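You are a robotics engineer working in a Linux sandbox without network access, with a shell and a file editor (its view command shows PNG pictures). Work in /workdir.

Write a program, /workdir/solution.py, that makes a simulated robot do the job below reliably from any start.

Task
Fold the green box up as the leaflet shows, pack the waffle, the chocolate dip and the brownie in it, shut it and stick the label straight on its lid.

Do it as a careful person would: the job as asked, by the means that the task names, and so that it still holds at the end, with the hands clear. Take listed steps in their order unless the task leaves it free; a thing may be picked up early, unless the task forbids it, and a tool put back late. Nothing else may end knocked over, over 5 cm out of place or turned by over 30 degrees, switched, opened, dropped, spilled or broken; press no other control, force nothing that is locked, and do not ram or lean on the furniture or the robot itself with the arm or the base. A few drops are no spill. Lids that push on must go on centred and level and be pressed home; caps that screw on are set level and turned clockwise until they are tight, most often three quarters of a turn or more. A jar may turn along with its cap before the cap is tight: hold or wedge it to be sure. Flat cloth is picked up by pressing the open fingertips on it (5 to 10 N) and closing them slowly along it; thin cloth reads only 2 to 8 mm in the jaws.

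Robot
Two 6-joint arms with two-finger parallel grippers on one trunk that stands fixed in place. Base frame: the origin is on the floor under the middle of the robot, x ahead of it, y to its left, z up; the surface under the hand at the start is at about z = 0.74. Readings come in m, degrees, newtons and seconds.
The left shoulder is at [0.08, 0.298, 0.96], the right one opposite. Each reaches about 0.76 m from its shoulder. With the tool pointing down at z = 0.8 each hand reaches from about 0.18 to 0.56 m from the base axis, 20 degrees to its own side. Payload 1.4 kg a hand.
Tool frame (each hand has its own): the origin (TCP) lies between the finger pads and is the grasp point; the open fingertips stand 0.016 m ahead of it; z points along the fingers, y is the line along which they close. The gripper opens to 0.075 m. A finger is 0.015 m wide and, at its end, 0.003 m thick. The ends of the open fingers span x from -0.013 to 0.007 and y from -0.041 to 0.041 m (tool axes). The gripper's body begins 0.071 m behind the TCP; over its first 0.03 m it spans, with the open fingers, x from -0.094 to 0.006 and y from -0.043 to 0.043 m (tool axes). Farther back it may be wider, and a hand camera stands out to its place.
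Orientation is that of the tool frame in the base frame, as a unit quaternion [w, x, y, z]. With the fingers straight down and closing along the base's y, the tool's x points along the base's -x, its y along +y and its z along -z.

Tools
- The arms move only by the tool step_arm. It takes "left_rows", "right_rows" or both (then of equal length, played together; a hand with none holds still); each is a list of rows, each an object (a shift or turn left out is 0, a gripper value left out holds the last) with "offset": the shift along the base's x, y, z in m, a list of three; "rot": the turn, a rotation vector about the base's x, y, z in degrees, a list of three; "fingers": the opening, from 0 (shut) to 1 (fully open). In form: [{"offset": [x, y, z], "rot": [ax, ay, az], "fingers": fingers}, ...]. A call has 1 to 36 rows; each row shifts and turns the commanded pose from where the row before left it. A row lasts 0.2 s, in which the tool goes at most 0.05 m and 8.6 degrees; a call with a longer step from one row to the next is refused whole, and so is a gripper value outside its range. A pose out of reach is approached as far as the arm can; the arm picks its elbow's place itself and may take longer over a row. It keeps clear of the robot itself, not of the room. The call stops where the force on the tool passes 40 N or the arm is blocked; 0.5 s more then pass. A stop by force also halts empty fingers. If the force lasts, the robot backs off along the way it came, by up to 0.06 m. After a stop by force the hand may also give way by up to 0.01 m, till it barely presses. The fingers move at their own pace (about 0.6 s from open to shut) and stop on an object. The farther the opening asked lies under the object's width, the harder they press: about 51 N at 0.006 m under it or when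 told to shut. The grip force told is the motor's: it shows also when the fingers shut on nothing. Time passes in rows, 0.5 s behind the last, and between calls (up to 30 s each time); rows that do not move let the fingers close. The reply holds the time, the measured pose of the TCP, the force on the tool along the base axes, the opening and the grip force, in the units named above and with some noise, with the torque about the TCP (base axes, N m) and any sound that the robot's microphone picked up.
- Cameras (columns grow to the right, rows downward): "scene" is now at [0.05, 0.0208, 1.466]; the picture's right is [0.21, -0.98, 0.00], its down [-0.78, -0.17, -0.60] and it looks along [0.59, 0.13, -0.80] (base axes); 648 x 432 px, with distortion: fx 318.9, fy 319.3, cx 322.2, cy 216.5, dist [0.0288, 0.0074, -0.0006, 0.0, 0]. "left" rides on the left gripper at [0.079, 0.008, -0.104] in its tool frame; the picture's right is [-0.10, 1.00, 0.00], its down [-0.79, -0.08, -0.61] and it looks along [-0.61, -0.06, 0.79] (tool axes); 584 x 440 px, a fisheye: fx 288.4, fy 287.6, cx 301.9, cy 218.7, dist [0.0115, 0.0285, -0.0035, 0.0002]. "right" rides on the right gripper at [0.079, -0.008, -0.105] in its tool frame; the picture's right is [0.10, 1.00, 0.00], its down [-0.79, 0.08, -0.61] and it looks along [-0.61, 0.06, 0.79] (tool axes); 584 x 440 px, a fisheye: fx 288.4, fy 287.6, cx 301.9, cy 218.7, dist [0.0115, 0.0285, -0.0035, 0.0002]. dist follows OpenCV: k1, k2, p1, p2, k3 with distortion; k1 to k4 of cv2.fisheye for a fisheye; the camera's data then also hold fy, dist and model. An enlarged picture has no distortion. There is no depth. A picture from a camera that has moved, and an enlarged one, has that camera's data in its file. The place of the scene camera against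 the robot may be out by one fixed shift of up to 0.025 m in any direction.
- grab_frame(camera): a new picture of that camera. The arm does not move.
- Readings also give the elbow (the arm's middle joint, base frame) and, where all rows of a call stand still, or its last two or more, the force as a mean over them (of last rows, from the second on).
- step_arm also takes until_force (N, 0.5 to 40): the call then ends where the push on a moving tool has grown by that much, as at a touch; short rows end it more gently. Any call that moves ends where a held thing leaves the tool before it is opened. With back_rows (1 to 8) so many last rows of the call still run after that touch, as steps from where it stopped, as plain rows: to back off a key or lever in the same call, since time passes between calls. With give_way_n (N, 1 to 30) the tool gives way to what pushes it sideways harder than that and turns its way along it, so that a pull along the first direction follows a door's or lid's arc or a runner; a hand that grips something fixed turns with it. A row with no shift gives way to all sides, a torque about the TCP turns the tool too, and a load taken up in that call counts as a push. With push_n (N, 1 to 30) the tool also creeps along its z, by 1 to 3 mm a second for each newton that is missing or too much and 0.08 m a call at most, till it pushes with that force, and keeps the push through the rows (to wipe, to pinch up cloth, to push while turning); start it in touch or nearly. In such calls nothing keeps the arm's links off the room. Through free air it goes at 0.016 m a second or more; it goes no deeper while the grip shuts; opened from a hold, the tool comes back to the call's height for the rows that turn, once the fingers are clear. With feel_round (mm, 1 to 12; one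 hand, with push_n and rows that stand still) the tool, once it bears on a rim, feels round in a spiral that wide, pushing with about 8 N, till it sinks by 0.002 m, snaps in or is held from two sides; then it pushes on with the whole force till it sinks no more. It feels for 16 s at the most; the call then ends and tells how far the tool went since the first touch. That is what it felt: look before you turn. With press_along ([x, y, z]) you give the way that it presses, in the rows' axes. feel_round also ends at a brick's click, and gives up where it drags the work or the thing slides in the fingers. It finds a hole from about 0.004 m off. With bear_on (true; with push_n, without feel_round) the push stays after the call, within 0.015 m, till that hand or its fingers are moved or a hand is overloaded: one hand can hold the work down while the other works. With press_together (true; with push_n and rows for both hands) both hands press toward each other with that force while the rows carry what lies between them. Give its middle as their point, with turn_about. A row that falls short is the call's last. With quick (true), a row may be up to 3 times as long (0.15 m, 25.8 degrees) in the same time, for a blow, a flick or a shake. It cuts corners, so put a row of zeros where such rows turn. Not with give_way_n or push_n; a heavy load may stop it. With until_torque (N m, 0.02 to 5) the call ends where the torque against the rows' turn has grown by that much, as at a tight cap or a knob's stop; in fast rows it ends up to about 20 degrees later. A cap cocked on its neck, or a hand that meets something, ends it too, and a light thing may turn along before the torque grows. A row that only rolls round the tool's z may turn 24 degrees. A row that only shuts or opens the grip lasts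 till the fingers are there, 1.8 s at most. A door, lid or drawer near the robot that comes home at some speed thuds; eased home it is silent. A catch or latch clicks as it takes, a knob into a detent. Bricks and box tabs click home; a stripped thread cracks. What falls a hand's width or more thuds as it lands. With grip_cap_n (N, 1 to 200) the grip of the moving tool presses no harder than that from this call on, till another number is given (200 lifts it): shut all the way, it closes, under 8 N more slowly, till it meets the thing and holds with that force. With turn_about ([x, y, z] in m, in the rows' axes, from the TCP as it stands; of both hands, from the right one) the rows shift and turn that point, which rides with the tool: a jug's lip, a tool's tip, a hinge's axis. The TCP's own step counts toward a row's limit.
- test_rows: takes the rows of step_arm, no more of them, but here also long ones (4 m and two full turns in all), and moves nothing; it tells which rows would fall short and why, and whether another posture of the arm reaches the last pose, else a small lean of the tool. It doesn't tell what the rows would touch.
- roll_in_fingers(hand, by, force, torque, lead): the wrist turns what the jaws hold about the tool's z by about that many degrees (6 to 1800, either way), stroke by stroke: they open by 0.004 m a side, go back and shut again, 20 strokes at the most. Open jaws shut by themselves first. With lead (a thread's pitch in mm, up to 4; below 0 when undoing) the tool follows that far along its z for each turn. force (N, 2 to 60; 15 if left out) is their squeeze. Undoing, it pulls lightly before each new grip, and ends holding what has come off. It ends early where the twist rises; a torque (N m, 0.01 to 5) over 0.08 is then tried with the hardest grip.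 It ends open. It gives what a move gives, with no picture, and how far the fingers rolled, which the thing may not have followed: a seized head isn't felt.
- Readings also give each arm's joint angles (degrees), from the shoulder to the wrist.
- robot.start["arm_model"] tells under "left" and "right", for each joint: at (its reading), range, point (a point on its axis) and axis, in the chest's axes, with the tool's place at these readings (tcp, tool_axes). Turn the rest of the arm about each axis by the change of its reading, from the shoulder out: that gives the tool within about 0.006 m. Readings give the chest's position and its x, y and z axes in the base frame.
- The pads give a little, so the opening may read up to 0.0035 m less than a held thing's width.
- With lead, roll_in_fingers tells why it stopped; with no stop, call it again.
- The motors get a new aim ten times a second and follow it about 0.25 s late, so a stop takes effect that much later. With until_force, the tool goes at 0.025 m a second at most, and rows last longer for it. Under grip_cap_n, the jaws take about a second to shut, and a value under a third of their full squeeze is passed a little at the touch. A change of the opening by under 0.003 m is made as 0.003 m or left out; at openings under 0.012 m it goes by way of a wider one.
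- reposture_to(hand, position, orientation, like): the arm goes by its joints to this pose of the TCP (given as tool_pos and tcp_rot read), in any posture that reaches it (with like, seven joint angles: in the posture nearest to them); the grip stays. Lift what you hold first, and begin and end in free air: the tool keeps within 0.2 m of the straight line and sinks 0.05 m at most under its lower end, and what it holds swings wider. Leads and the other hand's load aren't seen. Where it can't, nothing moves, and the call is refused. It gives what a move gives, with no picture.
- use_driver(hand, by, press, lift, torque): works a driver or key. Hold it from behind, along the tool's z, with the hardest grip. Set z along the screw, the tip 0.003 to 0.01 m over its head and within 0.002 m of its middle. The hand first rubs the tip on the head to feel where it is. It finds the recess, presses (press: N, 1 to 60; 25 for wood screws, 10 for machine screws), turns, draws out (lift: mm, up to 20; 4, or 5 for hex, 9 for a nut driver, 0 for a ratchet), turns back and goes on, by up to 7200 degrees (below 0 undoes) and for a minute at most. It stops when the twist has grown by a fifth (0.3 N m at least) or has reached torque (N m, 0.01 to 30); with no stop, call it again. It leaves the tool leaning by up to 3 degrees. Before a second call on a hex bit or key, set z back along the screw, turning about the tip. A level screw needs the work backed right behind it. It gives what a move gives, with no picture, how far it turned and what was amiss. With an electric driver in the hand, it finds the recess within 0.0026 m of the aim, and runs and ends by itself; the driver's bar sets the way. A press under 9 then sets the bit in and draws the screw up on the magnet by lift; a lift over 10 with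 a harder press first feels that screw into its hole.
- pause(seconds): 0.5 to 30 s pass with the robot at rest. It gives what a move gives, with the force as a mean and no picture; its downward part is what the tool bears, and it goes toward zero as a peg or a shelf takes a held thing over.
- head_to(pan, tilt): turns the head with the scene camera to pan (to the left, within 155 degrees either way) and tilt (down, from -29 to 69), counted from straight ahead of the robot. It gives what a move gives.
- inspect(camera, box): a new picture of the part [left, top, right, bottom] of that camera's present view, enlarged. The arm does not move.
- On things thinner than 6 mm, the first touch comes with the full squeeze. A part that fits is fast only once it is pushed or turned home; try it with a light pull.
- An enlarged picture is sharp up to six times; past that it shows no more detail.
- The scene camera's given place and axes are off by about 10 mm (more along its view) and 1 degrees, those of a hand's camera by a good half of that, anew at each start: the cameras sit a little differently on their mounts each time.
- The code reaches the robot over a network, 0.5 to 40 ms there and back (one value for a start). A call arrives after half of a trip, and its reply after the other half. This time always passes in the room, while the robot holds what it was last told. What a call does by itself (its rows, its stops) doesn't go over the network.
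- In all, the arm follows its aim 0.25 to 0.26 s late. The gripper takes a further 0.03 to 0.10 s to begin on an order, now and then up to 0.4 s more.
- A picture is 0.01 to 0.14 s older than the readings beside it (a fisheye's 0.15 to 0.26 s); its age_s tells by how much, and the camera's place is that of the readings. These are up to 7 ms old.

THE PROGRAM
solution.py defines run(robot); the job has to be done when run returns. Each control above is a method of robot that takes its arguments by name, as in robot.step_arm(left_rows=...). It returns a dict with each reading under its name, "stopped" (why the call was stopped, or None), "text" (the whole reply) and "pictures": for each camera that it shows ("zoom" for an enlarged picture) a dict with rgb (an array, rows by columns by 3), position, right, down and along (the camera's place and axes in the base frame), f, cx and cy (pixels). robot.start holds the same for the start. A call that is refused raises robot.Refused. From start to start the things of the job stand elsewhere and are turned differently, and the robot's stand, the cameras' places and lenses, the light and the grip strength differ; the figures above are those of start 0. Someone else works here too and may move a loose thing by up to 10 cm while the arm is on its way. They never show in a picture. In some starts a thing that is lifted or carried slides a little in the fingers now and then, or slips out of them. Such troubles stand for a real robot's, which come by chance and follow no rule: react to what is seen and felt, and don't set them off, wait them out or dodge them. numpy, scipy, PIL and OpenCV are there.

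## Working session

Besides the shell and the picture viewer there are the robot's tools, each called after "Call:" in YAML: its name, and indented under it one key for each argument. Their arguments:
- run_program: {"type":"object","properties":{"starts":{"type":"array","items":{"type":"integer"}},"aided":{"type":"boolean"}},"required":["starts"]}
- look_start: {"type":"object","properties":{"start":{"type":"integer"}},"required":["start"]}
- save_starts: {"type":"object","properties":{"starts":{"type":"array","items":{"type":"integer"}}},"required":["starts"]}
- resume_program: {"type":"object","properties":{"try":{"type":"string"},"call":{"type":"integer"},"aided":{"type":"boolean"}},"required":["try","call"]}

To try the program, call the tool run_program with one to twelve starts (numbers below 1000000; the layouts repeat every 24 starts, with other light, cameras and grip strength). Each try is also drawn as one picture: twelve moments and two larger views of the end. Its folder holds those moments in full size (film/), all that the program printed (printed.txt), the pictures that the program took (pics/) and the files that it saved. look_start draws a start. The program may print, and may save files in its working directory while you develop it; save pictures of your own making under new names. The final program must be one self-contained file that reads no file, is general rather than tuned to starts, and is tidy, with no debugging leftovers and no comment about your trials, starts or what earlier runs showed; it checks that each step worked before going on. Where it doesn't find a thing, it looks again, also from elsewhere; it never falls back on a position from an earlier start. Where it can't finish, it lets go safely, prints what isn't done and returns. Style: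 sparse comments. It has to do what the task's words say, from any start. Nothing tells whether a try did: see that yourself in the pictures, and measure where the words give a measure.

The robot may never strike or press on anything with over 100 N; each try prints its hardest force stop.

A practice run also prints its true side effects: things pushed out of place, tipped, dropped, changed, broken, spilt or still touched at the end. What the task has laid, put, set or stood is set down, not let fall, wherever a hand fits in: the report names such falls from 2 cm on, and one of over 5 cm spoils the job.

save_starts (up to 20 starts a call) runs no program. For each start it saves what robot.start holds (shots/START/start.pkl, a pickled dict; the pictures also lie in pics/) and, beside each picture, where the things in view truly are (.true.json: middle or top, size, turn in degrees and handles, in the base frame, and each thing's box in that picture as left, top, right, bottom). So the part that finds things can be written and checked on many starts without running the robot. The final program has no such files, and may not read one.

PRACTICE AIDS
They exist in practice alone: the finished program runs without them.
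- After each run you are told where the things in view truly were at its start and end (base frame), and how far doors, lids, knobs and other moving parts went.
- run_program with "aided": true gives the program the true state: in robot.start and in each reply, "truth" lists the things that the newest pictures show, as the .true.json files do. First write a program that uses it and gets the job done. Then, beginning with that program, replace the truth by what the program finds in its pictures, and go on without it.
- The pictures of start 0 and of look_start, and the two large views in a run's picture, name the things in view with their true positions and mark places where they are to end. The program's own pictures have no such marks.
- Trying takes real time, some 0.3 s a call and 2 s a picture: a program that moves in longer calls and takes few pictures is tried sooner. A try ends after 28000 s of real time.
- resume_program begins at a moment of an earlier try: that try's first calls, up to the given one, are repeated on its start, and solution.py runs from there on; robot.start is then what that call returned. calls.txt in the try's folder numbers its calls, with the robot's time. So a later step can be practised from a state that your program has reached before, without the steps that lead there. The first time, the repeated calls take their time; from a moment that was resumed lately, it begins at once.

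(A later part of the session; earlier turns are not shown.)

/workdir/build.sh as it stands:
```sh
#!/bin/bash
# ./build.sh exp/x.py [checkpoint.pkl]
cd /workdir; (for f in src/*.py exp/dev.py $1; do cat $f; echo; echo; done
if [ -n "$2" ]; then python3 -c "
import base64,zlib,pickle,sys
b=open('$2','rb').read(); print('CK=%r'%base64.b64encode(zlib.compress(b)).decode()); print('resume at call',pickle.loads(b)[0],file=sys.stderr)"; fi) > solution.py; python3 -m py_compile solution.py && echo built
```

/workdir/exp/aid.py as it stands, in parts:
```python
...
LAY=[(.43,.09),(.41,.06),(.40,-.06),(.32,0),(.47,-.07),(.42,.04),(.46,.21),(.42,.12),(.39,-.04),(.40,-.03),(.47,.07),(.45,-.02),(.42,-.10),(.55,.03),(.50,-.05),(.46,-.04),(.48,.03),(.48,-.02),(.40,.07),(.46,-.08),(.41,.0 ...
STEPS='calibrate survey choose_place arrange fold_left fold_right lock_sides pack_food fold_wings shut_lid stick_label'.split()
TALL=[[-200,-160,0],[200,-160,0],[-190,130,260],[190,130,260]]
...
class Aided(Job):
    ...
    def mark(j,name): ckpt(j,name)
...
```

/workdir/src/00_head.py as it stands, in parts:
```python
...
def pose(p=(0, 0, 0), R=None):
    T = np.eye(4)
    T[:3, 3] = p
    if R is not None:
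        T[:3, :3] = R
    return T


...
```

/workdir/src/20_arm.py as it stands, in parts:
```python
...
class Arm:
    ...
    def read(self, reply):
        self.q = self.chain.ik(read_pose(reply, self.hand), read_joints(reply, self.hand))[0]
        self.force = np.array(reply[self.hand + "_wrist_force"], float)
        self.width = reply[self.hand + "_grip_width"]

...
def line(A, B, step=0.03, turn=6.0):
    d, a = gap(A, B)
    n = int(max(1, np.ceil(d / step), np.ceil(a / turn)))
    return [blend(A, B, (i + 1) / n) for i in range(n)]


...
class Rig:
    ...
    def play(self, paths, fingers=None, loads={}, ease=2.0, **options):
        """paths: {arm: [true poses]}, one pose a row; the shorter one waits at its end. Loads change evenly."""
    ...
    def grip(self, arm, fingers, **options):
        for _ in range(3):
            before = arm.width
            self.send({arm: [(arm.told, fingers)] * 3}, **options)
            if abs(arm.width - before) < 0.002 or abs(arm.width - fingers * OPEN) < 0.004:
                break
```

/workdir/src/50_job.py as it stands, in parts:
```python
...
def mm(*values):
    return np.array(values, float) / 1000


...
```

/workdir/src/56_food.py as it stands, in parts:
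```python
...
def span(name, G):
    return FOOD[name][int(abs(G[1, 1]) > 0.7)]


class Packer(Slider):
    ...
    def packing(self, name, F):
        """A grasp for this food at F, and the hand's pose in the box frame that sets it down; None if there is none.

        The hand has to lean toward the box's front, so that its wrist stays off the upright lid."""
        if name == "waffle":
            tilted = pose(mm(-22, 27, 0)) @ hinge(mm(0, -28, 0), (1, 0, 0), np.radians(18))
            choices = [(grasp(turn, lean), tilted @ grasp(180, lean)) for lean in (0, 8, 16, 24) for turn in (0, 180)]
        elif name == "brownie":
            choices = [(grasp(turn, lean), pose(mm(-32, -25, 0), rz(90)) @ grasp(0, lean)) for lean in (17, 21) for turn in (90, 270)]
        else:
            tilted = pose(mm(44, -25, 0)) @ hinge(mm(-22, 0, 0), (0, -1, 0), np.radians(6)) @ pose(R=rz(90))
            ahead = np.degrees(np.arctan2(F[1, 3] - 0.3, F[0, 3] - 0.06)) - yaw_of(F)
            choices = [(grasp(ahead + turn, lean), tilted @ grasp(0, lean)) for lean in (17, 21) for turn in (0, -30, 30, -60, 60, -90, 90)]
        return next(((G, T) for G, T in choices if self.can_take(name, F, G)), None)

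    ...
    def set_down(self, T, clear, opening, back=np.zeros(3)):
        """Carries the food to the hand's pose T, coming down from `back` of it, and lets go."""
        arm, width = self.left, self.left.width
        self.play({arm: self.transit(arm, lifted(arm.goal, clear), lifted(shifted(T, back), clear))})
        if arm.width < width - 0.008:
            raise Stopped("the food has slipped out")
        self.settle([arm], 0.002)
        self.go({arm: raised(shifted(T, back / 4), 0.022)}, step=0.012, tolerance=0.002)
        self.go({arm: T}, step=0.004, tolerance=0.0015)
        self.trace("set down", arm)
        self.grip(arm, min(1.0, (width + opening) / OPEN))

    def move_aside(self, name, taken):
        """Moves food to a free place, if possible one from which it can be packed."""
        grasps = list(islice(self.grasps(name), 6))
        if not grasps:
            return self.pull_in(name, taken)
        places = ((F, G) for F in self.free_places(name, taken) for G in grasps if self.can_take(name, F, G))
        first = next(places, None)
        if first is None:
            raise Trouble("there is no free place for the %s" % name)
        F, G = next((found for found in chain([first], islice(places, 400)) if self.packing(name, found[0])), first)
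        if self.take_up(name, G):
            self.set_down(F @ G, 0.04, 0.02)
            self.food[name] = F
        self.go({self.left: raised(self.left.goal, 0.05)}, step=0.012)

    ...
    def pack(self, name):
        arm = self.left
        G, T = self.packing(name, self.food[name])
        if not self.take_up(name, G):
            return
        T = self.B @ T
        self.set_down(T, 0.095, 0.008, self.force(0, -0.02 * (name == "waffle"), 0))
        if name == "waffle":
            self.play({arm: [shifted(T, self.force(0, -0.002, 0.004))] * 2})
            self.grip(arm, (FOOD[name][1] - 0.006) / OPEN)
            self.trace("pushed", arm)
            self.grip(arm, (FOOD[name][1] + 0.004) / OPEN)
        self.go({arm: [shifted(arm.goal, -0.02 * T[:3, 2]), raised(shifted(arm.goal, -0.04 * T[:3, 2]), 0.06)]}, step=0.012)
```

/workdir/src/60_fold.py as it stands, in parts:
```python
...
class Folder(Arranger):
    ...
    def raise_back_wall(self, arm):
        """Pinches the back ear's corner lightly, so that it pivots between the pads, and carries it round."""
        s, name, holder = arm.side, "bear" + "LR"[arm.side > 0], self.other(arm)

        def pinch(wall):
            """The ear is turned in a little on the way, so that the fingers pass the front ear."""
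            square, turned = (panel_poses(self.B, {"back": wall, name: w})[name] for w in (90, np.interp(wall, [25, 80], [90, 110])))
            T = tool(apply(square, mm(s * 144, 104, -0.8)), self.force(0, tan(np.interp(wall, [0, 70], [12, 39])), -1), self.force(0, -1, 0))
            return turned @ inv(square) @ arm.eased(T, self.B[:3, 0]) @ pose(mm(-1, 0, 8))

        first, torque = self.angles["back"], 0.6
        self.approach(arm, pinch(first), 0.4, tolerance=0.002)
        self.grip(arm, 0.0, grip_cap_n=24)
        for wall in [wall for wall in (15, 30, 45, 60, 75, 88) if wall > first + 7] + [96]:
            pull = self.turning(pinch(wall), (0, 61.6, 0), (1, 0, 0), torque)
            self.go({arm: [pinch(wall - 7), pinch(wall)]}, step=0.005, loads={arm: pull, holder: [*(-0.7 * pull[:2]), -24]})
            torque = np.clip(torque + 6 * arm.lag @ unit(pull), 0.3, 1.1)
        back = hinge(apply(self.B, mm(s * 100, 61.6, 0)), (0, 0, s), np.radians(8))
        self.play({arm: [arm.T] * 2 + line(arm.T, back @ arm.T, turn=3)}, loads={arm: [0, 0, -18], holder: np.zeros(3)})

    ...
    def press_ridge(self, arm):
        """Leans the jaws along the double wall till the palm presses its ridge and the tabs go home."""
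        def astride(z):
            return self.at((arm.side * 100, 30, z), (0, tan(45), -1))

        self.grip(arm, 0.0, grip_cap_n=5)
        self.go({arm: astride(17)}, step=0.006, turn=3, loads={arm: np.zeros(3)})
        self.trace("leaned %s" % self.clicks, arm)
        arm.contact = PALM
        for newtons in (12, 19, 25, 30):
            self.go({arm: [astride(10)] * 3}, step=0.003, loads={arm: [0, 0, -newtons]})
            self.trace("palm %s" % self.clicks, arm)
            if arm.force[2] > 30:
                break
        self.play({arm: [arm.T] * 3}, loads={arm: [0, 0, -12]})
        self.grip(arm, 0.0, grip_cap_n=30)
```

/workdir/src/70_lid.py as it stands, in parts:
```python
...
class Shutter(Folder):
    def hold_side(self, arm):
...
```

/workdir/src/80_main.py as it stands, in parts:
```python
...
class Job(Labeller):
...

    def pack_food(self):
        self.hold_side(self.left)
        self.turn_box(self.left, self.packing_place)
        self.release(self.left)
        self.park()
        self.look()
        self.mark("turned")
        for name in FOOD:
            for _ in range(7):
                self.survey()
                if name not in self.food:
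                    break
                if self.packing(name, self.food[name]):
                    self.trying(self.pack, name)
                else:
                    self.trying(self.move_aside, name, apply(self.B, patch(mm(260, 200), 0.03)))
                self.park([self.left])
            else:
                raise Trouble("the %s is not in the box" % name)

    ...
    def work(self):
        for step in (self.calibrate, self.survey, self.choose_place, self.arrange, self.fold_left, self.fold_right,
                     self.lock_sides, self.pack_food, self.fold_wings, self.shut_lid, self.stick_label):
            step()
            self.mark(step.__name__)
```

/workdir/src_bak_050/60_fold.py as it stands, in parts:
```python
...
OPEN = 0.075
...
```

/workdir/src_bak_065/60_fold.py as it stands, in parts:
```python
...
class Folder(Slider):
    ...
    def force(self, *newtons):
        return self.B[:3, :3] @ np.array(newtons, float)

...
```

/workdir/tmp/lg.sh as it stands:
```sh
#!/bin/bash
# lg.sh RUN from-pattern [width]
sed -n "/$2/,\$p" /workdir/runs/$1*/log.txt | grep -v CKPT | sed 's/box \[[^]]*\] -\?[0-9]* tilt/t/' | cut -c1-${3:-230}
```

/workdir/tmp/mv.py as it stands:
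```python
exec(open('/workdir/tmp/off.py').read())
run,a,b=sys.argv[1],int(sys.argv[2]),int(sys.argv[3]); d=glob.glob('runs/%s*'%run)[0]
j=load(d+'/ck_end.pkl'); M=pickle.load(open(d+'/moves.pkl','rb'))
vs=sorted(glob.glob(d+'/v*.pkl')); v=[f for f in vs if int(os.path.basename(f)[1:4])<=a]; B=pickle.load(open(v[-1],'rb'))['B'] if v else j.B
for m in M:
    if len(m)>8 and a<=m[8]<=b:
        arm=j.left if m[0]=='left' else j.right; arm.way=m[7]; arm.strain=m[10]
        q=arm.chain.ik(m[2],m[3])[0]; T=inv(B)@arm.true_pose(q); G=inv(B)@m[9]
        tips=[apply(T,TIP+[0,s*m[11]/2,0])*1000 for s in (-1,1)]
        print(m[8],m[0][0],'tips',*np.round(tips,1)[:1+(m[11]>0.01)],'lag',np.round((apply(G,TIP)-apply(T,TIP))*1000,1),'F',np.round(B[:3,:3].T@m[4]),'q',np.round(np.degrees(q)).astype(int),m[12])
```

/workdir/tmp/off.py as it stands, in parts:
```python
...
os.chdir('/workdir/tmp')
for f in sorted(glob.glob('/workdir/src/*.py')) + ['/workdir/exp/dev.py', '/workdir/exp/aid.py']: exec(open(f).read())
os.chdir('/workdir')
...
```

```bash
cd /workdir && python3 - <<'E'
def sub(p,a,b):
    s=open(p).read(); assert s.count(a)==1,(p,a,s.count(a)); open(p,'w').write(s.replace(a,b))
sub('src/60_fold.py','[25, 80], [90, 110]','[25, 75], [90, 113]')
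sub('src/60_fold.py','pose(mm(-1, 0, 8))','pose(mm(-1, 0, 6))')
sub('src/60_fold.py','grip_cap_n=24','grip_cap_n=30')
sub('src/60_fold.py','np.radians(8))\n        self.play({arm: [arm.T] * 2 + line(arm.T, back @ arm.T, turn=3)}, loads={arm: [0, 0, -18]','np.radians(10))\n        self.play({arm: [arm.T] * 2 + line(arm.T, back @ arm.T, turn=3)}, loads={arm: [0, 0, -16]')
sub('src/56_food.py','mm(-32, -25, 0)','mm(-34, -27, 0)')
sub('src/56_food.py','self.grip(arm, min(1.0, (width + opening) / OPEN))','self.grip(arm, min(1.0, opening / OPEN))')
sub('src/56_food.py','self.set_down(F @ G, 0.04, 0.02)','self.set_down(F @ G, 0.04, OPEN)')
sub('src/56_food.py','''self.set_down(T, 0.095, 0.008, self.force(0, -0.02 * (name == "waffle"), 0))
        if name == "waffle":
''','''if name != "waffle":
            self.set_down(T, 0.095, span(name, G) + 0.008)
        else:
            self.set_down(T, 0.095, arm.width + 0.008, self.force(0, -0.02, 0))
''')
sub('src/80_main.py','''    def pack_food(self):
        self.hold_side(self.left)''','''    def turn_for_packing(self):
        self.hold_side(self.left)''')
sub('src/80_main.py','''        self.mark("turned")
''','''
    def pack_food(self):
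''')
sub('src/80_main.py','self.lock_sides, self.pack_food','self.lock_sides, self.turn_for_packing, self.pack_food')
sub('exp/aid.py','lock_sides pack_food','lock_sides turn_for_packing pack_food')
E
echo "FROM='pack_food'" > exp/from.py; ./build.sh "exp/aid.py exp/from.py" runs/074_start2/ck_turned.pkl
```

```text
built
resume at call 314
```

Call:
resume_program:
  try: "074_start2"
  call: 314
  aided: true

```text
start 2: the program ran to its end; ended at 969 s after 259 calls; force stops 0; side effects: box waffle broken; picture: runs/075_start2/film.png
truly, at the start (base frame, m): green box middle [0.404, -0.057, 0.741], turned -89.0 degrees; waffle middle [0.737, 0.215, 0.749], turned 39.0 degrees; green box inside top [0.408, -0.057, 0.743], turned -89.0 degrees; chocolate dip middle [0.379, 0.241, 0.748], turned -14.0 degrees; brownie middle [0.619, 0.247, 0.748], turned 58.0 degrees; label middle [0.387, -0.423, 0.815], turned -121.0 degrees; green box right front ear middle [0.312, -0.186, 0.741], turned to -0.0 degrees (shut 90.0, open 0.0); green box right outer wall middle [0.406, -0.194, 0.741], turned to 0.0 degrees (shut 90.0, open 0.0); green box right wall top middle [0.407, -0.232, 0.741], turned to 0.0 degrees (shut 90.0, open 0.0); green box right inner wall middle [0.407, -0.268, 0.741], turned to 0.0 degrees (shut 90.0, open 0.0); green box front wall middle [0.309, -0.058, 0.741], turned to 0.0 degrees (shut 90.0, open 0.0); green box right back ear middle [0.5, -0.183, 0.741], turned to 0.0 degrees (shut 90.0, open 0.0); green box back wall middle [0.5, -0.055, 0.741], turned to -0.0 degrees (shut 90.0, open 0.0); green box right lid wing middle [0.596, -0.171, 0.741], turned to 0.0 degrees (shut 90.0, open 0.0); green box left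 front ear middle [0.308, 0.069, 0.741], turned to -0.0 degrees (shut 90.0, open 0.0); label feeder middle [0.42, -0.442, 0.777], turned -121.0 degrees
truly, at the end (base frame, m): green box middle [0.482, 0.041, 0.741], turned -83.0 degrees; waffle middle [0.492, 0.074, 0.749], turned 92.0 degrees; brownie middle [0.439, 0.083, 0.751], turned 97.0 degrees; label middle [0.387, -0.423, 0.815], turned -121.0 degrees; label feeder middle [0.42, -0.442, 0.777], turned -121.0 degrees; green box left lid wing middle [0.467, 0.132, 0.824], turned to 88.4 degrees (shut 90.0, open 0.0); green box left wall top middle [0.469, 0.14, 0.81], turned to 87.6 degrees (shut 90.0, open 0.0); green box left outer wall middle [0.469, 0.143, 0.776], turned to 89.6 degrees (shut 90.0, open 0.0)
truly, parts that move: green box right front ear turns from 90 (shut) to 0 (open) degrees: -0 at the start, -78.9 to 172 on the way, 89.6 at the end; green box right outer wall turns from 90 (shut) to 0 (open) degrees: 0 at the start, 0 to 90.4 on the way, 89.7 at the end; green box right wall top turns from 90 (shut) to 0 (open) degrees: 0 at the start, 0 to 98.1 on the way, 80.3 at the end; green box right inner wall turns from 90 (shut) to 0 (open) degrees: 0 at the start, 0 to 111.6 on the way, 99 at the end; green box front wall turns from 90 (shut) to 0 (open) degrees: 0 at the start, 0 to 162.1 on the way, 90.7 at the end; green box right back ear turns from 90 (shut) to 0 (open) degrees: 0 at the start, 0 to 172 on the way, 89.6 at the end; green box back wall turns from 90 (shut) to 0 (open) degrees: -0 at the start, -0 to 91.1 on the way, 90.5 at the end; green box right lid wing turns from 90 (shut) to 0 (open) degrees: 0 at the start, -0.3 to 161.9 on the way, 88.5 at the end
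```

```bash
cd /workdir; tmp/lg.sh 075 "== pack_food" 260 | grep -v "^\[[0-9]*\] route" | head -90
```

```text
[314] == pack_food
[315] survey w[737, 215, 749],39,t0 c[371, 349, 748],-15,t0 b[619, 247, 748],58,t0 l[387, -423, 815],-121,t0
[327] gripped brownie w[737, 215, 749],39,t0 c[371, 349, 748],-15,t0 b[620, 246, 749],58,t0 l[387, -423, 815],-121,t0 l tip [-189.3 -150.9    4.1] err [ 0.7 -0.7 -0.6] F [ 1. -0.  0.] w57
[339] set down w[737, 215, 749],39,t0 c[371, 349, 748],-15,t0 b[493, 248, 748],57,t0 l[387, -423, 815],-121,t0 l tip [ -62.6 -150.4    3.9] err [-0.3 -0.1 -0.8] F [ 4. -1.  1.] w57
[343] survey w[737, 215, 749],39,t0 c[371, 349, 748],-15,t0 b[493, 248, 748],57,t0 l[387, -423, 815],-121,t0
[351] touch w[738, 214, 747],39,t0 c[371, 349, 748],-15,t0 b[493, 248, 748],57,t0 l[387, -423, 815],-121,t0 l tip [-274.2 -103.8   14.6] err [ 2.5 -0.1 -5.5] F [ 7. -1.  5.] w0
[353] pulled w[543, 381, 748],38,t0 c[371, 349, 748],-15,t0 b[493, 248, 748],57,t0 l[387, -423, 815],-121,t0 l tip [ -75.1 -270.1   18. ] err [-0.1 -0.2 -2.1] F [-4.  1.  3.] w0
[356] survey w[537, 381, 749],38,t0 c[371, 349, 748],-15,t0 b[493, 248, 748],57,t0 l[387, -423, 815],-121,t0
[368] gripped waffle w[538, 380, 749],38,t0 c[371, 349, 748],-15,t0 b[493, 248, 748],57,t0 l[387, -423, 815],-121,t0 l tip [ -99.2 -283.6   -2.3] err [ 5.7  0.2 -3.7] F [4. 1. 2.] w47
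[383] set down w[463, 78, 771],-1,t18 c[371, 349, 748],-15,t0 b[493, 248, 748],57,t0 l[387, -423, 815],-121,t0 l tip [-28.6  24.3  17.8] err [-6.6 -0.4  6.3] F [ 3. -4. 10.] w43
[386] pushed w[464, 62, 752],-2,t0 c[371, 349, 748],-15,t0 b[493, 248, 748],57,t0 l[387, -423, 815],-121,t0 l tip [-24.2  32.2  19.5] err [-2.2  9.5  4. ] F [-4.  1.  5.] w50
[390] survey w[464, 63, 752],-2,t0 c[371, 349, 748],-15,t0 b[493, 248, 748],57,t0 l[387, -423, 815],-121,t0
[391] survey w[464, 63, 752],-2,t0 c[371, 349, 748],-15,t0 b[493, 248, 748],57,t0 l[387, -423, 815],-121,t0
[404] gripped chocolate dip w[464, 63, 752],-2,t0 c[372, 345, 749],-15,t0 b[493, 248, 748],57,t0 l[387, -423, 815],-121,t0 l tip [  71.9 -253.4    2.9] err [-3.8 -0.3 -0.5] F [1. 0. 1.] w51
[414] set down w[464, 63, 752],-2,t0 c[395, 124, 754],-115,t5 b[493, 248, 748],57,t0 l[387, -423, 815],-121,t0 l tip [ 43.5 -23.7   6.2] err [ 0.1  0.1 -1.1] F [ 1. -1. -2.] w51
[418] survey w[464, 63, 752],-2,t0 c[394, 124, 751],-115,t0 b[493, 248, 748],57,t0 l[387, -423, 815],-121,t0
[419] survey w[464, 63, 752],-2,t0 c[394, 124, 751],-115,t0 b[493, 248, 748],57,t0 l[387, -423, 815],-121,t0
[428] gripped brownie w[464, 63, 752],-2,t0 c[394, 124, 751],-115,t0 b[493, 247, 748],57,t0 l[387, -423, 815],-121,t0 l tip [ -50.1 -157.2    2.4] err [ 0.6 -0.2 -1. ] F [1. 0. 5.] w55
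[440] set down w[464, 63, 752],-2,t0 c[394, 124, 751],-115,t0 b[473, 119, 751],-3,t1 l[387, -423, 815],-121,t0 l tip [-34.8 -25.3   5.4] err [-0.8  0.5  0.3] F [ 3. -1.  1.] w55
[444] survey w[464, 63, 752],-2,t0 c[394, 124, 751],-115,t0 b[473, 119, 751],-3,t0 l[387, -423, 815],-121,t0
[444] == fold_wings
[453] look [436.  94.] 178 F=90 B=90 feL=90 beL=90 oL=90 tL=88 iL=92 feR=90? beR=90? oR=95? tR=80? iR=100
[460] TEXT ["left hand out of reach, approached as far as the arm can: row 4 (row 4: the arm would meet the robot's body; short by 0.007 m and 2.0 degrees)"]
[461] look [429.  17.] -91 F=90 B=90 feL=90 beL=90 oL=90 tL=88 iL=93 feR=90? beR=90? oR=95? tR=80? iR=100
[467] pinched t 0 | F=90 feL=90 beL=90 oL=90 tL=88 iL=93 beR=90 tR=80 r tip [121.7  60.5 132.2] err [ 0.7 -2.8 -2.1] F [-0.  2. -1.] w2
[468] swung t 0 | F=90 feL=90 beL=90 oL=90 tL=88 iL=92 tR=80 iR=100 wR=103 r tip [ 84.7  36.4 135.2] err [-0.8  1.6  0.5] F [ 3. -2. -1.] w2
[473] look wingR [430.  18.] -90 F=90 B=89 lid=-1 feL=90 beL=90 oL=90 tL=88 iL=92 feR=90? beR=90? oR=95? tR=80? iR=100 wR=51?
[477] TEXT ["left hand out of reach, approached as far as the arm can: row 1 (row 1: the arm would meet the robot's body; short by 0.004 m and 1.0 degrees)"]
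[479] past t 1 | F=90 lid=-2 feL=90 beL=90 oL=90 tL=89 iL=92 tR=80 wR=129 r tip [ 62.4  58.5 132.5] err [ -5.6 -10.   -1.8] F [ 1. -4.  0.] w68
[480] TEXT ["left hand out of reach, approached as far as the arm can: row 3 (row 3: the arm would meet the robot's body; short by 0.003 m and 1.0 degrees)"]
[481] squeezed t 0 | F=90 feL=90 beL=90 oL=90 tL=89 iL=92 beR=90 tR=80 wR=162 r tip [ 67.2  54.9 125.1] err [ 1.2 -5.6 -9.4] F [-1.  5. -1.] w12
[485] look wingR [430.  18.] -90 F=90 B=90 feL=90 beL=90 oL=90 tL=89 iL=92 feR=90? beR=90? oR=95? tR=80? iR=100 wR=87?
[490] look [430.  19.] -90 F=90? B=90? feL=90 beL=90? oL=90 tL=88 iL=92? feR=90? beR=90? oR=90? tR=80? iR=100? wR=87?
[496] look [431.  23.] -90 F=90 B=90 feL=90? beL=90? oL=95? tL=88? iL=92 feR=90 beR=90 oR=90 tR=80 iR=100 wR=87
[503] pinched t 0 | F=90 beL=90 tL=88 wL=-1 feR=90 beR=90 oR=90 tR=80 iR=100 wR=87 l tip [-119.6   61.4  132. ] err [ 1.4 -1.  -2.4] F [ 1. -0.  3.] w2
[504] swung t 0 | F=90 lid=1 tL=88 wL=103 feR=90 beR=90 oR=90 tR=80 iR=100 wR=87 l tip [-84.8  36.2 134.8] err [0.7 2.6 0.4] F [-3. -4.  1.] w2
[509] look wingL [431.  23.] -90 F=90 B=90 feL=90? beL=90? oL=95? tL=88? iL=92 wL=51? feR=90 beR=90 oR=90 tR=80 iR=100 wR=87
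[514] past t 0 | F=90 lid=-2 tL=88 wL=130 feR=90 beR=90 oR=90 tR=80 iR=100 wR=87 l tip [-65.   61.5 128.8] err [ 3.  -5.1 -5.5] F [-3.  5. -1.] w68
[516] squeezed t 0 | F=90 tL=88 wL=160 feR=90 beR=90 oR=90 tR=80 iR=100 wR=87 l tip [-69.3  56.1 125.9] err [-3.3 -2.4 -8.5] F [-0.  4. -1.] w12
[520] look wingL [431.  23.] -90 F=90 B=90 feL=90? beL=90? oL=95? tL=88? iL=92 wL=84? feR=90 beR=90 oR=90 tR=80 iR=100 wR=87
[520] == shut_lid
[525] pinched t 0 | F=90 wL=84 feR=90 beR=90 oR=90 tR=80 iR=100 wR=87 l tip [-50.5  63.  226.2] err [-0.5 -0.1  1.8] F [-2. -2.  0.] w2
[527] swung t 0 | F=90 tuck=86 wL=84 feR=90 beR=90 oR=90 tR=80 iR=100 wR=87 l tip [-51.2  24.1 192. ] err [-1.2 -1.7 -0.9] F [-0.  0.  6.] w2
[538] TEXT ['left hand out of reach, approached as far as the arm can: row 2 (row 2: joint 4 at its end (1 is at the shoulder); short by 0.012 m and 0.0 degrees)']
[538] handed t 0 | lid=1 tuck=92 feL=90 beL=90 oL=90 tL=88 iL=92 wL=84 tR=80 wR=87 r tip [ 22.   39.3 187.6] err [ 2.  -3.   4.2] F [ 1. -1.  8.] w53
[541] clasped t 0 | lid=2 tuck=91 feL=90 beL=90 oL=90 tL=88 iL=92 wL=84 tR=80 wR=87 r tip [ 21.   41.2 187.1] err [ 1.  -3.7 14.7] F [ 3. -6.  4.] w36
[543] lid 15 t 0 | F=90 B=90 lid=11 tuck=97 wL=84 beR=90 oR=90 tR=80 iR=99 wR=87 r tip [ 21.   17.3 179.4] err [ 1.  -2.  14.6] F [1. 1. 9.] w36
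[544] lid 30 t 0 | F=90 B=91 lid=18 tuck=108 wL=84 feR=90 oR=90 tR=80 iR=99 wR=87 r tip [ 21.2   2.8 170.3] err [ 1.2  7.1 19.7] F [ 2. -1. 10.] w36
[545] lid 45 t 0 | F=90 lid=58 tuck=77 wL=88 feR=90 beR=90 oR=90 tR=80 iR=99 wR=88 r tip [ 21.5 -31.7 119.3] err [  1.5  -8.4 -11.3] F [-1. -1.  4.] w36
[546] lid 66 t 0 | F=90 lid=78 tuck=71 feL=90 feR=90 beR=90 oR=90 tR=80 iR=99 wR=89 r tip [ 28.1 -49.9  72.2] err [  8.1  -9.8 -23.7] F [-0.  0.  2.] w36
[547] roll 69 t 0 | F=90 lid=70 tuck=68 feL=90 wL=89 feR=90 oR=90 tR=80 iR=99 wR=89 r tip [ 21.1 -47.7  83. ] err [ 1.1 -4.3 -7.5] F [-1. -1. -1.] w39
[548] roll 72 t 0 | F=90 lid=71 tuck=66 feL=90 feR=90 beR=90 oR=90 tR=80 iR=99 wR=89 r tip [ 25.2 -62.3  74.1] err [  5.2 -10.2 -15.1] F [-1. -0. -0.] w45
[549] roll 77 t 0 | F=90 lid=68 tuck=71 feL=90 feR=90 beR=90 oR=90 tR=80 iR=99 wR=89 r tip [ 32.8 -76.2  70.1] err [ 12.8 -16.8 -19.3] F [ 1. -4.  1.] w51
[550] roll 88 t 0 | F=90 lid=63 tuck=74 feL=90 feR=90 beR=90 oR=90 tR=80 iR=99 wR=89 r tip [ 37.7 -77.9  48.7] err [ 17.7 -20.5 -24.9] F [ 2. -4.  1.] w39
[554] look lid [483.  42.] -82 F=90? B=91? lid=41? tuck=60? feL=90 beL=90? oL=90 tL=88 iL=92? wL=88 feR=90? beR=90? oR=90? tR=80? iR=99? wR=88?
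[561] pressed t 0 | F=90 B=91 lid=86 tuck=51 feR=90 beR=90 oR=90 tR=80 iR=99 wR=89 r tip [ 34.5 -33.8  72.7] err [4.5 2.9 4.8] F [ 2. -1. 15.] w0
[565] look lid [482.  42.] -82 F=90? B=91? lid=56? tuck=49? feL=90 beL=90? oL=90 tL=88 iL=92? wL=88 feR=90? beR=90? oR=90? tR=80? iR=99? wR=88?
[568] pressed t 0 | F=91 B=91 lid=86 tuck=48 feR=90 beR=90 oR=90 tR=80 iR=99 wR=89 r tip [ 32.6 -35.4  71.8] err [2.6 1.3 3.8] F [-0.  2. 17.] w0
[572] look lid [482.  42.] -82 F=91? B=90? lid=58? tuck=47? feL=90 beL=90? oL=90 tL=88 iL=92? wL=88 feR=90? beR=90? oR=90? tR=80? iR=99? wR=88?
[572] TROUBLE the box's lid panel stays at 58 degrees ['                     ~~~~~~~~~~~~~~~^^', '    self.until(self.press_lid, R, "lid", 88, tries=2, hold=id)', '  File "solution.py", line 1708, in until']
[573] end t 0 | feL=90 oL=90 tL=88 wL=88 
```

View /workdir/runs/075_start2/film.png

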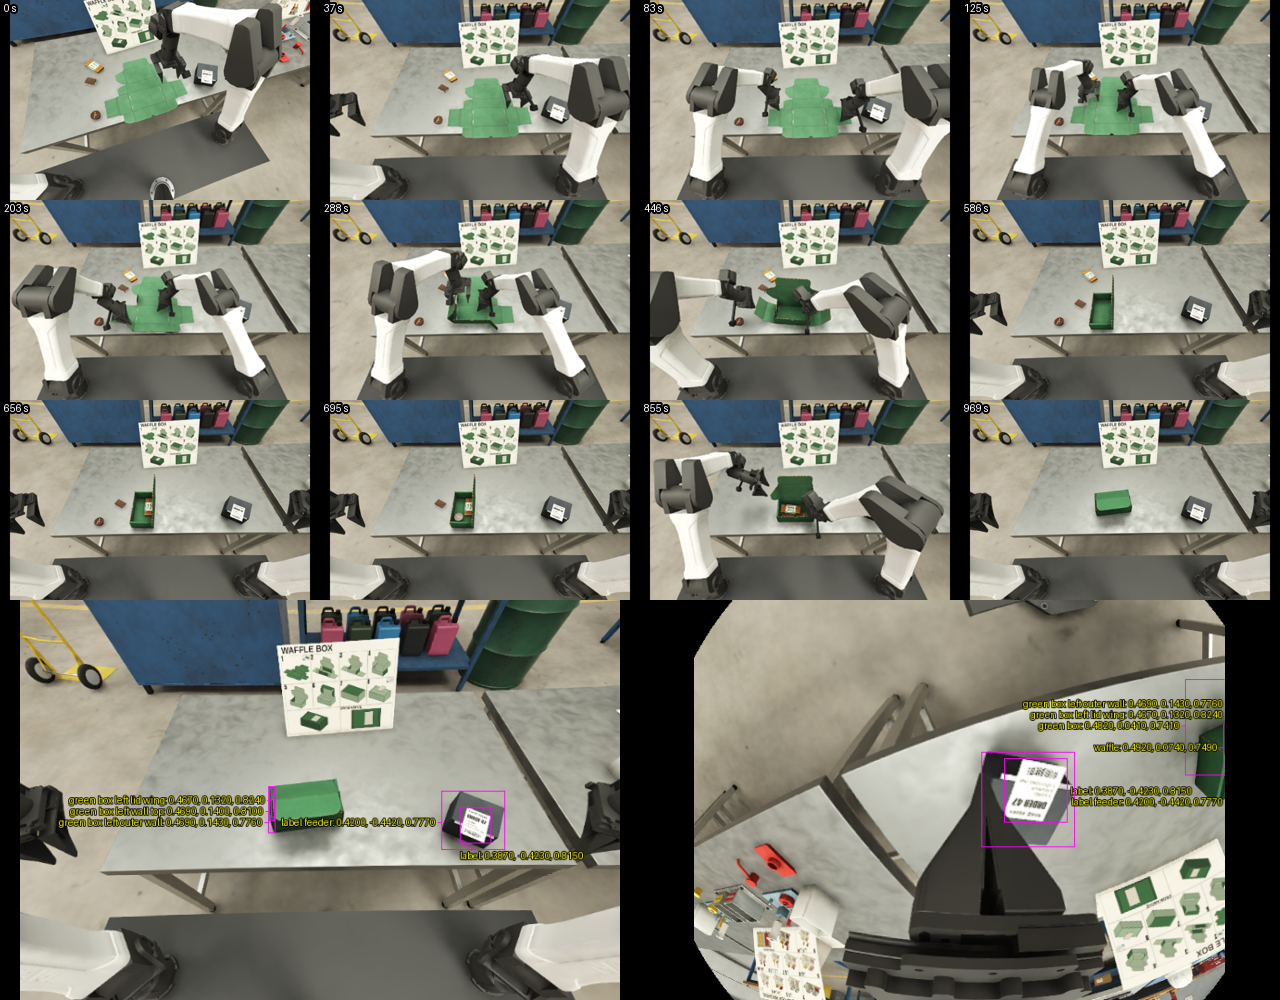

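```bash
cd /workdir && cat runs/075_start2/printed.txt | head; ls runs/075_start2 | grep -v "^v" ; python3 tmp/mv.py 075 345 354 | cut -c1-170; python3 tmp/mv.py 075 360 388 | cut -c1-170; grep -E "touch|pulled|gripped waffle|set down|pushed" runs/074_start2/log.txt | cut -c1-30,110-260
```

```text
calls.txt
ck_end.pkl
ck_fold_wings.pkl
ck_pack_food.pkl
film
film.png
log.txt
moves.pkl
pics
printed.txt
sheet0.jpg
solution.py
346 l tips [-272.2 -104.6   21.7] lag [-4.5  0.9  6.4] F [ 4. -0.  2.] q [ 9 77 33 32 89 -3] 
347 l tips [-275.3 -104.6   17.9] lag [-1.3  0.9 10.2] F [ 7. -2.  0.] q [ 9 78 31 32 89 -3] 
348 l tips [-275.1 -103.7   23.3] lag [-1.6  0.1  4.8] F [ 6. -1.  1.] q [ 9 79 28 34 89 -2] 
349 l tips [-272.2 -103.8   17.3] lag [-4.5  0.2 10.8] F [-7.  1. -1.] q [ 9 78 30 33 89 -2] 
350 l tips [-273.6 -103.2   19.7] lag [-3.1 -0.4  8.4] F [-1. -0. -1.] q [ 9 78 30 33 89 -1] 
351 l tips [-274.2 -103.8   14.6] lag [-2.5  0.1  5.5] F [ 7. -1.  5.] q [ 9 79 30 32 89 -2] 
352 l tips [-254.8 -117.9   15.7] lag [-1.7 -2.4  4.4] F [-6.  2.  3.] q [ 8 68 53 21 88 -3] 
353 l tips [ -75.1 -270.1   18. ] lag [0.1 0.2 2.1] F [-4.  1.  3.] q [-12  34 119 -10  77 -19] 
354 l tips [ -78.6 -270.9   69.1] lag [ 3.6  0.8 -1.1] F [ 0. -0. -1.] q [-12  26 117  -1  76 -20] 
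360 l tips [-126.8 -254.4   23. ] [ -80.1 -313.    23. ] lag [-1.4 -0.2  4.4] F [7. 0. 0.] q [-12  71  38  70  89  24] 
361 l tips [-127.9 -254.3   27. ] [ -81.2 -312.9   27.1] lag [-0.3 -0.2  0.3] F [ 6. -0. -0.] q [-12  71  37  71  89  24] 
362 l tips [-126.2 -254.5   -2.7] [ -79.  -312.7   -1.9] lag [-2.3 -0.3  3.7] F [ 1. -0.  3.] q [-12  74  38  68  90  24] 
363 l tips [-125.6 -254.4   -2.7] [ -78.5 -312.7   -2. ] lag [-2.8 -0.3  3.8] F [ 1. -1.  2.] q [-11  73  40  67  89  24] 
364 l tips [-127.1 -253.7   -1.3] [ -79.9 -312.1   -1. ] lag [-1.4 -0.9  2.5] F [7. 1. 1.] q [-12  73  40  67  89  24] 
365 l tips [-129.9 -253.9    1.9] [ -82.7 -312.2    1.4] lag [ 1.4 -0.8 -0.3] F [ 3. -0. -0.] q [-12  73  39  67  89  24] 
366 l tips [-126.2 -253.    -1.8] [ -79.  -311.2   -1.9] lag [-2.3 -1.7  3.3] F [-3.  0.  4.] q [-12  73  40  67  89  24] 
367 l tips [-114.2 -265.3   -2.7] [ -84.3 -302.    -2. ] lag [-5.7 -0.2  3.7] F [4. 2. 2.] q [-12  73  41  67  90  24] 
368 l tips [-114.2 -265.3   -2.7] [ -84.3 -302.    -2. ] lag [-5.7 -0.2  3.7] F [4. 1. 2.] q [-12  73  41  67  90  24] 
369 l tips [-116.7 -265.7   20.3] [ -86.7 -302.4   20.8] lag [-3.2  0.2 10.9] F [-2. -1. -2.] q [-12  72  37  71  90  24] 
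370 l tips [-18.4  27.2 102.2] [-18.6 -18.   88. ] lag [-3.1  1.3 10.4] F [-3.  2. -1.] q [20 45 72 57 72 16] 
371 l tips [-21.5  30.5 114.4] [-22.4 -14.5  99.5] lag [ 0.4 -2.2 -1.4] F [-3.  1. -2.] q [20 43 73 56 72 16] 
372 l tips [-20.3  27.8 118.6] [-20.6 -17.1 103.5] lag [-1.1  0.5 -5.5] F [ 5. -0. -1.] q [19 43 72 58 71 16] 
373 l tips [-22.2  28.4 113.9] [-22.6 -16.5  98.7] lag [ 0.9 -0.1 -0.8] F [ 4. -1.  0.] q [19 44 72 57 72 16] 
374 l tips [-22.9  39.6  38.3] [-22.9  -5.4  23.3] lag [0.9 2.6 2.7] F [-0. -1.  1.] q [21 51 77 45 72 18] 
375 l tips [-22.6  43.1  37.5] [-22.7  -2.   22.9] lag [ 0.7 -0.8  3.3] F [-2. -1. -1.] q [21 51 77 45 72 19] 
376 l tips [-15.7  40.5  32.9] [-15.5  -4.7  18.8] lag [-6.4  1.8  7.7] F [-4.  1. -2.] q [21 51 78 45 73 19] 
377 l tips [-18.2  40.2  36.5] [-17.9  -5.   22.2] lag [-3.9  2.1  4.2] F [-1.  1. -2.] q [21 51 78 45 72 19] 
378 l tips [-20.5  41.4  40.1] [-20.3  -3.8  25.8] lag [-1.6  0.9  0.6] F [-1.  0. -2.] q [21 50 77 45 72 19] 
379 l tips [-21.   43.4  29.3] [-20.5  -1.7  14.8] lag [ -1.3   3.8 -10.5] F [ 4. -3.  5.] q [21 52 77 43 72 20] 
380 l tips [-32.4  47.5  26.7] [-32.2   2.5  12.1] lag [10.3 -0.3 -7.9] F [ 6. -3.  7.] q [22 53 76 42 73 20] 
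381 l tips [-33.   48.4  25.8] [-32.9   3.3  11.1] lag [10.9 -1.1 -6.9] F [ 0. -2. 10.] q [22 53 76 41 73 20] 
382 l tips [-31.   44.9  23.1] [-31.7   4.1   9.8] lag [ 9.3  0.2 -5. ] F [ 3. -4. 12.] q [22 52 77 40 73 19] 
383 l tips [-28.2  44.7  24.4] [-29.    4.   11.3] lag [ 6.6  0.4 -6.3] F [ 3. -4. 10.] q [22 53 77 41 73 19] 
384 l tips [-26.4  60.   29.4] [-28.3   7.5  11.4] lag [ 5.4 -9.1 -8.9] F [ 3. -2.  9.] q [23 53 76 42 72 19] tL=89
385 l tips [-26.3  58.9  29.5] [-28.    6.4  11.6] lag [  5.1 -10.   -5. ] F [-2.  1.  6.] q [22 53 76 42 72 18] 
386 l tips [-23.3  55.6  27.5] [-25.    8.7  11.4] lag [ 2.2 -9.5 -4. ] F [-4.  1.  5.] q [22 53 77 42 72 18] tL=89
387 l tips [-23.3  62.6  31.6] [-25.8   6.7  11.8] lag [  2.5 -11.9  -6.2] F [-2.  2.  4.] q [22 53 76 42 71 18] 
388 l tips [-14.3  47.5 113.4] [-15.3  -8.9  94.1] lag [-7.2 -9.   9.8] F [ 1.  1. -2.] q [21 45 70 59 71 17] 
[60] set down w[737, 215, 749] l tip [-407.6  -27.1    2.2] err [-0.7 -0.5  0.8] F [ 0. -0.  3.] w51
[333] set down w[737, 215, 7490 l tip [ -63.4 -151.2    4.7] err [-1.1 -0.9  0. ] F [4. 0. 4.] w55
[345] touch w[737, 215, 747],3 tip [-269.6 -105.1   13.2] err [ 7.  -1.4 -6.9] F [4. 0. 5.] w0
[347] pulled w[544, 379, 747],l tip [ -72.8 -270.1   17. ] err [ 2.1 -0.3 -3.1] F [-3.  1.  2.] w0
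[364] gripped waffle w[545, 37-121,t0 l tip [-111.  -282.4    8.2] err [-5.1  0.5  6.8] F [-3. -1. -1.] w47
[377] set down w[458, 72, 764]0 l tip [-28.7  25.1  17.9] err [-6.7  0.4  6.4] F [ 1. -2. 13.] w46
[380] pushed w[458, 63, 751],- tip [-23.   29.9  19.4] err [-1.   7.2  3.9] F [-1. -0.  4.] w48
[412] set down w[459, 65, 751]0 l tip [ 44.8 -24.7   6.3] err [ 1.4 -0.9 -1. ] F [-0.  2. -4.] w52
[436] set down w[459, 65, 751]0 l tip [-32.9 -23.1   5.2] err [-0.9  0.7  0.2] F [ 4. -2.  1.] w55
```

```bash
cd /workdir && python3 tmp/mv.py 075 526 550 | cut -c1-200; grep -n "" runs/062*/log.txt | cut -c1-250 | sed 's/box \[[^]]*\] -\?[0-9]* tilt/t/' | head -40; ls -t exp | head -20
```

```text
526 l tips [-51.8  25.3 189.9] lag [1.8 0.3 1.9] F [ 1. -1.  5.] q [ 25  25 154 -86  63 -89] tuck=86
527 l tips [-51.2  24.  190.9] lag [1.2 1.7 0.9] F [-0.  0.  6.] q [ 25  25 154 -87  63 -89] 
528 r tips [108.1 -20.4  44.9] lag [-2.2 -1.3 -0.2] F [ 1.  0. -0.] q [ 41  25 127  -7 118  34] 
529 r tips [116.1 -17.9  46.8] [ 85.3 -17.3  47.3] lag [ 0.8 -4.  -2.2] F [-1.  1. -2.] q [ 41  25 126  -8 118  35] iR=99
530 r tips [113.3 -77.4 112.6] [ 82.5 -77.6 113.7] lag [ 3.7 -5.7 -2.7] F [-1.  2.  0.] q [ 48   6 132   7 121  40] 
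531 r tips [ 22.3  66.1 194.3] [ 21.4  13.3 195.3] lag [-1.8  3.6  7.6] F [-2.  5.  2.] q [ 30  43  52  66  62 -53] 
532 r tips [ 18.4  70.4 201.2] [ 18.4  17.6 200.5] lag [ 1.6 -0.8  1.5] F [ 0. -0. -2.] q [ 30  43  52  65  61 -55] 
533 r tips [ 17.8  71.6 203.3] [ 17.9  18.8 202.4] lag [ 2.2 -1.9 -0.5] F [-1.  1.  0.] q [ 30  43  52  65  61 -55] 
534 r tips [ 21.1  68.8 201.4] [ 21.1  16.  201.4] lag [-1.1  0.9  1. ] F [-3.  6.  2.] q [ 29  42  53  65  60 -55] 
535 r tips [ 22.   67.2 194.8] [ 22.1  14.3 194.6] lag [-2.1  2.5 -4.3] F [-1.  4.  3.] q [ 29  41  56  63  60 -55] 
536 l tips [-51.7  24.1 189.1] lag [1.7 1.6 2.7] F [-2. -2.  0.] q [ 25  25 154 -86  63 -89] 
536 r tips [ 21.5  67.  193.8] [ 21.4  14.1 193.6] lag [ -1.5   1.8 -10.3] F [ 0.  2. 11.] q [ 29  41  58  61  60 -54] 
537 l tips [-50.8  25.2 180.7] [-50.8  27.9 210.8] lag [ 0.8 -0.8 -2.8] F [-1. -0. -1.] q [ 25  24 154 -86  63 -89] tuck=92 lid=1
538 l tips [-76.5   1.3 174.3] [-76.1   5.2 204.2] lag [-8.2 -6.2  7.3] F [ 1.  1. -2.] q [ 21  20 161 -87  60 -90] 
539 r tips [ 21.7  63.6 186.8] [ 21.7  10.7 186.4] lag [ -1.7  -0.7 -14.2] F [0. 3. 7.] q [ 30  39  62  58  60 -54] 
540 r tips [ 20.7  60.9 187.3] [ 20.6  15.8 187.3] lag [ -0.7   2.1 -14.9] F [ 3. -5.  4.] q [ 29  40  60  59  60 -54] tuck=92
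541 r tips [ 21.   59.4 187.1] [ 20.9  23.  187.1] lag [ -1.    3.7 -14.7] F [ 3. -6.  4.] q [ 29  41  59  60  59 -55] tuck=91
542 l tips [-437.3 -180.7  228.4] [-464.9 -193.1  228.4] lag [ 4.2 -3.4  3.6] F [ 3. -1. -1.] q [-41   5  99  76  89 -19] 
543 r tips [ 20.9  34.8 184. ] [ 21.   -0.2 174.8] lag [ -1.    2.  -14.6] F [1. 1. 9.] q [ 34  24  91  33  69 -53] tuck=97 lid=11 B=90
544 r tips [ 21.6  18.1 179.9] [ 20.9 -12.5 160.7] lag [ -1.2  -7.1 -19.7] F [ 2. -1. 10.] q [ 40  14 114   6  82 -55] tuck=108 lid=18
545 r tips [ 21.  -18.3 131.5] [ 22.  -45.1 107.1] lag [-1.5  8.4 11.3] F [-1. -1.  4.] q [ 47  15 133 -20  92 -58] tuck=77 lid=58 wR=88 wL=88
546 r tips [ 27.1 -41.4  88.1] [ 29.1 -58.4  56.3] lag [-8.1  9.8 23.7] F [-0.  0.  2.] q [ 54  35 147 -67 106 -68] tuck=71 lid=78
547 r tips [ 20.6 -34.6  97.5] [ 21.6 -60.8  68.6] lag [-1.1  4.3  7.5] F [-1. -1. -1.] q [ 51  23 141 -39  97 -58] tuck=68 lid=70
548 r tips [ 24.6 -42.3  84.6] [ 25.9 -82.3  63.6] lag [-5.2 10.2 15.1] F [-1. -0. -0.] q [ 46  19 130 -10  84 -50] tuck=66 lid=71
549 r tips [ 32.6 -50.7  71.6] [  32.9 -101.8   68.6] lag [-12.8  16.8  19.3] F [ 1. -4.  1.] q [ 39  25 113  19  69 -46] tuck=71 lid=68
550 r tips [ 37.7 -58.5  47.3] [ 37.6 -97.4  50.1] lag [-17.7  20.5  24.9] F [ 2. -4.  1.] q [ 37  32 107  26  65 -47] tuck=74 lid=63
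1:[354]  t 4 | F=90 lid=1 tuck=85 wL=87 wR=89 
2:[354] lid felt -2.99
3:[364] handed t 3 | B=89 lid=2 tuck=89 wL=87 wR=89 r tip [ 20.1  50.5 188. ] err [ 0.3 -6.   3.3] F [ 0. -0.  4.] w53
4:[366] on t 0 | B=90 lid=5 tuck=108 wL=87 wR=89 r tip [ 21.   34.  167.2] err [  1.  -11.2  -5.8] F [-2.  5.  4.] w53
5:[368] sq t 1 | B=90 lid=4 tuck=112 wL=87 wR=89 r tip [ 21.4  35.4 166.5] err [  1.4 -11.5  -6.1] F [-2.  4.  5.] w46
6:[370] sq t 0 | B=90 lid=3 tuck=112 wL=87 wR=89 r tip [ 19.5  40.  171.9] err [-1.2 -7.  -0.4] F [ 2. -6.  2.] w36
7:[372] sq t 2 | B=90 lid=4 tuck=116 wL=87 wR=89 r tip [ 19.6  45.8 172.9] err [-0.5 -7.3  0.8] F [ 2. -7.  2.] w32
8:[373] squeezed t 2 | B=90 lid=4 tuck=116 wL=87 wR=89 r tip [ 19.6  45.8 172.9] err [-0.5 -7.3  0.8] F [ 2. -7.  2.] w32
9:[374] CKPT clasped call 374
10:[377] lid 8 t 0 | B=91 lid=8 tuck=138 wL=87 wR=89 r tip [ 21.1  30.5 156.1] err [  6.9  -9.4 -12.5] F [-0.  2.  3.] w29
11:[379] lid 15 t 0 | F=90 B=91 lid=15 tuck=139 wL=87 wR=89 r tip [ 20.9  19.3 152.1] err [  7.   -7.1 -11.4] F [-2.  4.  4.] w29
12:[381] lid 30 t 0 | F=90 B=91 lid=30 tuck=139 wL=87 wR=89 r tip [ 27.  -11.5 139.7] err [ 7.  -6.3 -9.6] F [-1.  1.  4.] w30
13:[383] lid 45 t 0 | F=90 B=91 lid=56 tuck=136 wL=88 wR=89 r tip [ 23.2 -29.2 109.4] err [  8.5 -11.5 -20.2] F [-1. -0.  4.] w30
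14:[385] lid 62 t 0 | F=90 B=91 lid=75 tuck=132 wL=89 wR=89 r tip [ 29.4 -45.   82.5] err [  9.4  -6.7 -19.8] F [-2.  1.  4.] w30
15:[387] roll 68 t 0 | F=89 B=91 lid=76 tuck=120 wL=89 wR=89 r tip [ 26.5 -51.2  83. ] err [ 6.5 -3.7 -9.9] F [-0.  0.  0.] w34
16:[389] roll 72 t 0 | F=88 B=91 lid=74 tuck=104 wL=89 wR=89 r tip [ 25.4 -56.6  84.4] err [ 5.4  0.9 -3.6] F [ 1. -1.  6.] w45
17:[391] roll 77 t 0 | F=89 B=91 lid=85 tuck=95 wL=89 wR=89 r tip [ 28.5 -66.7  76.4] err [  8.5  -1.6 -11.3] F [ 0. -1.  4.] w51
18:[393] roll 91 t 0 | F=90 B=91 lid=92 tuck=88 wL=89 wR=89 r tip [ 26.8 -69.9  70.1] err [  6.8 -11.8   4.5] F [ 4. -3. 16.] w30
19:[395] pressed t 0 | F=90 B=91 lid=92 tuck=88 wL=89 wR=89 r tip [ 20.6 -49.8  67.7] err [  8.2 -13.8   2.1] F [ 1. -0. 27.] w30
20:[399] end t 0 |  
21:[399] CKPT lowered call 399
22:[399] CKPT end call 399
from.py
aid.py
r2.py
dev.py
r1.py
k3.py
k2.py
k1.py
h4.py
h2.py
h3.py
h1.py
prim.py
f3.py
f2.py
f1.py
g1.py
e15.py
e14.py
e13.py
```

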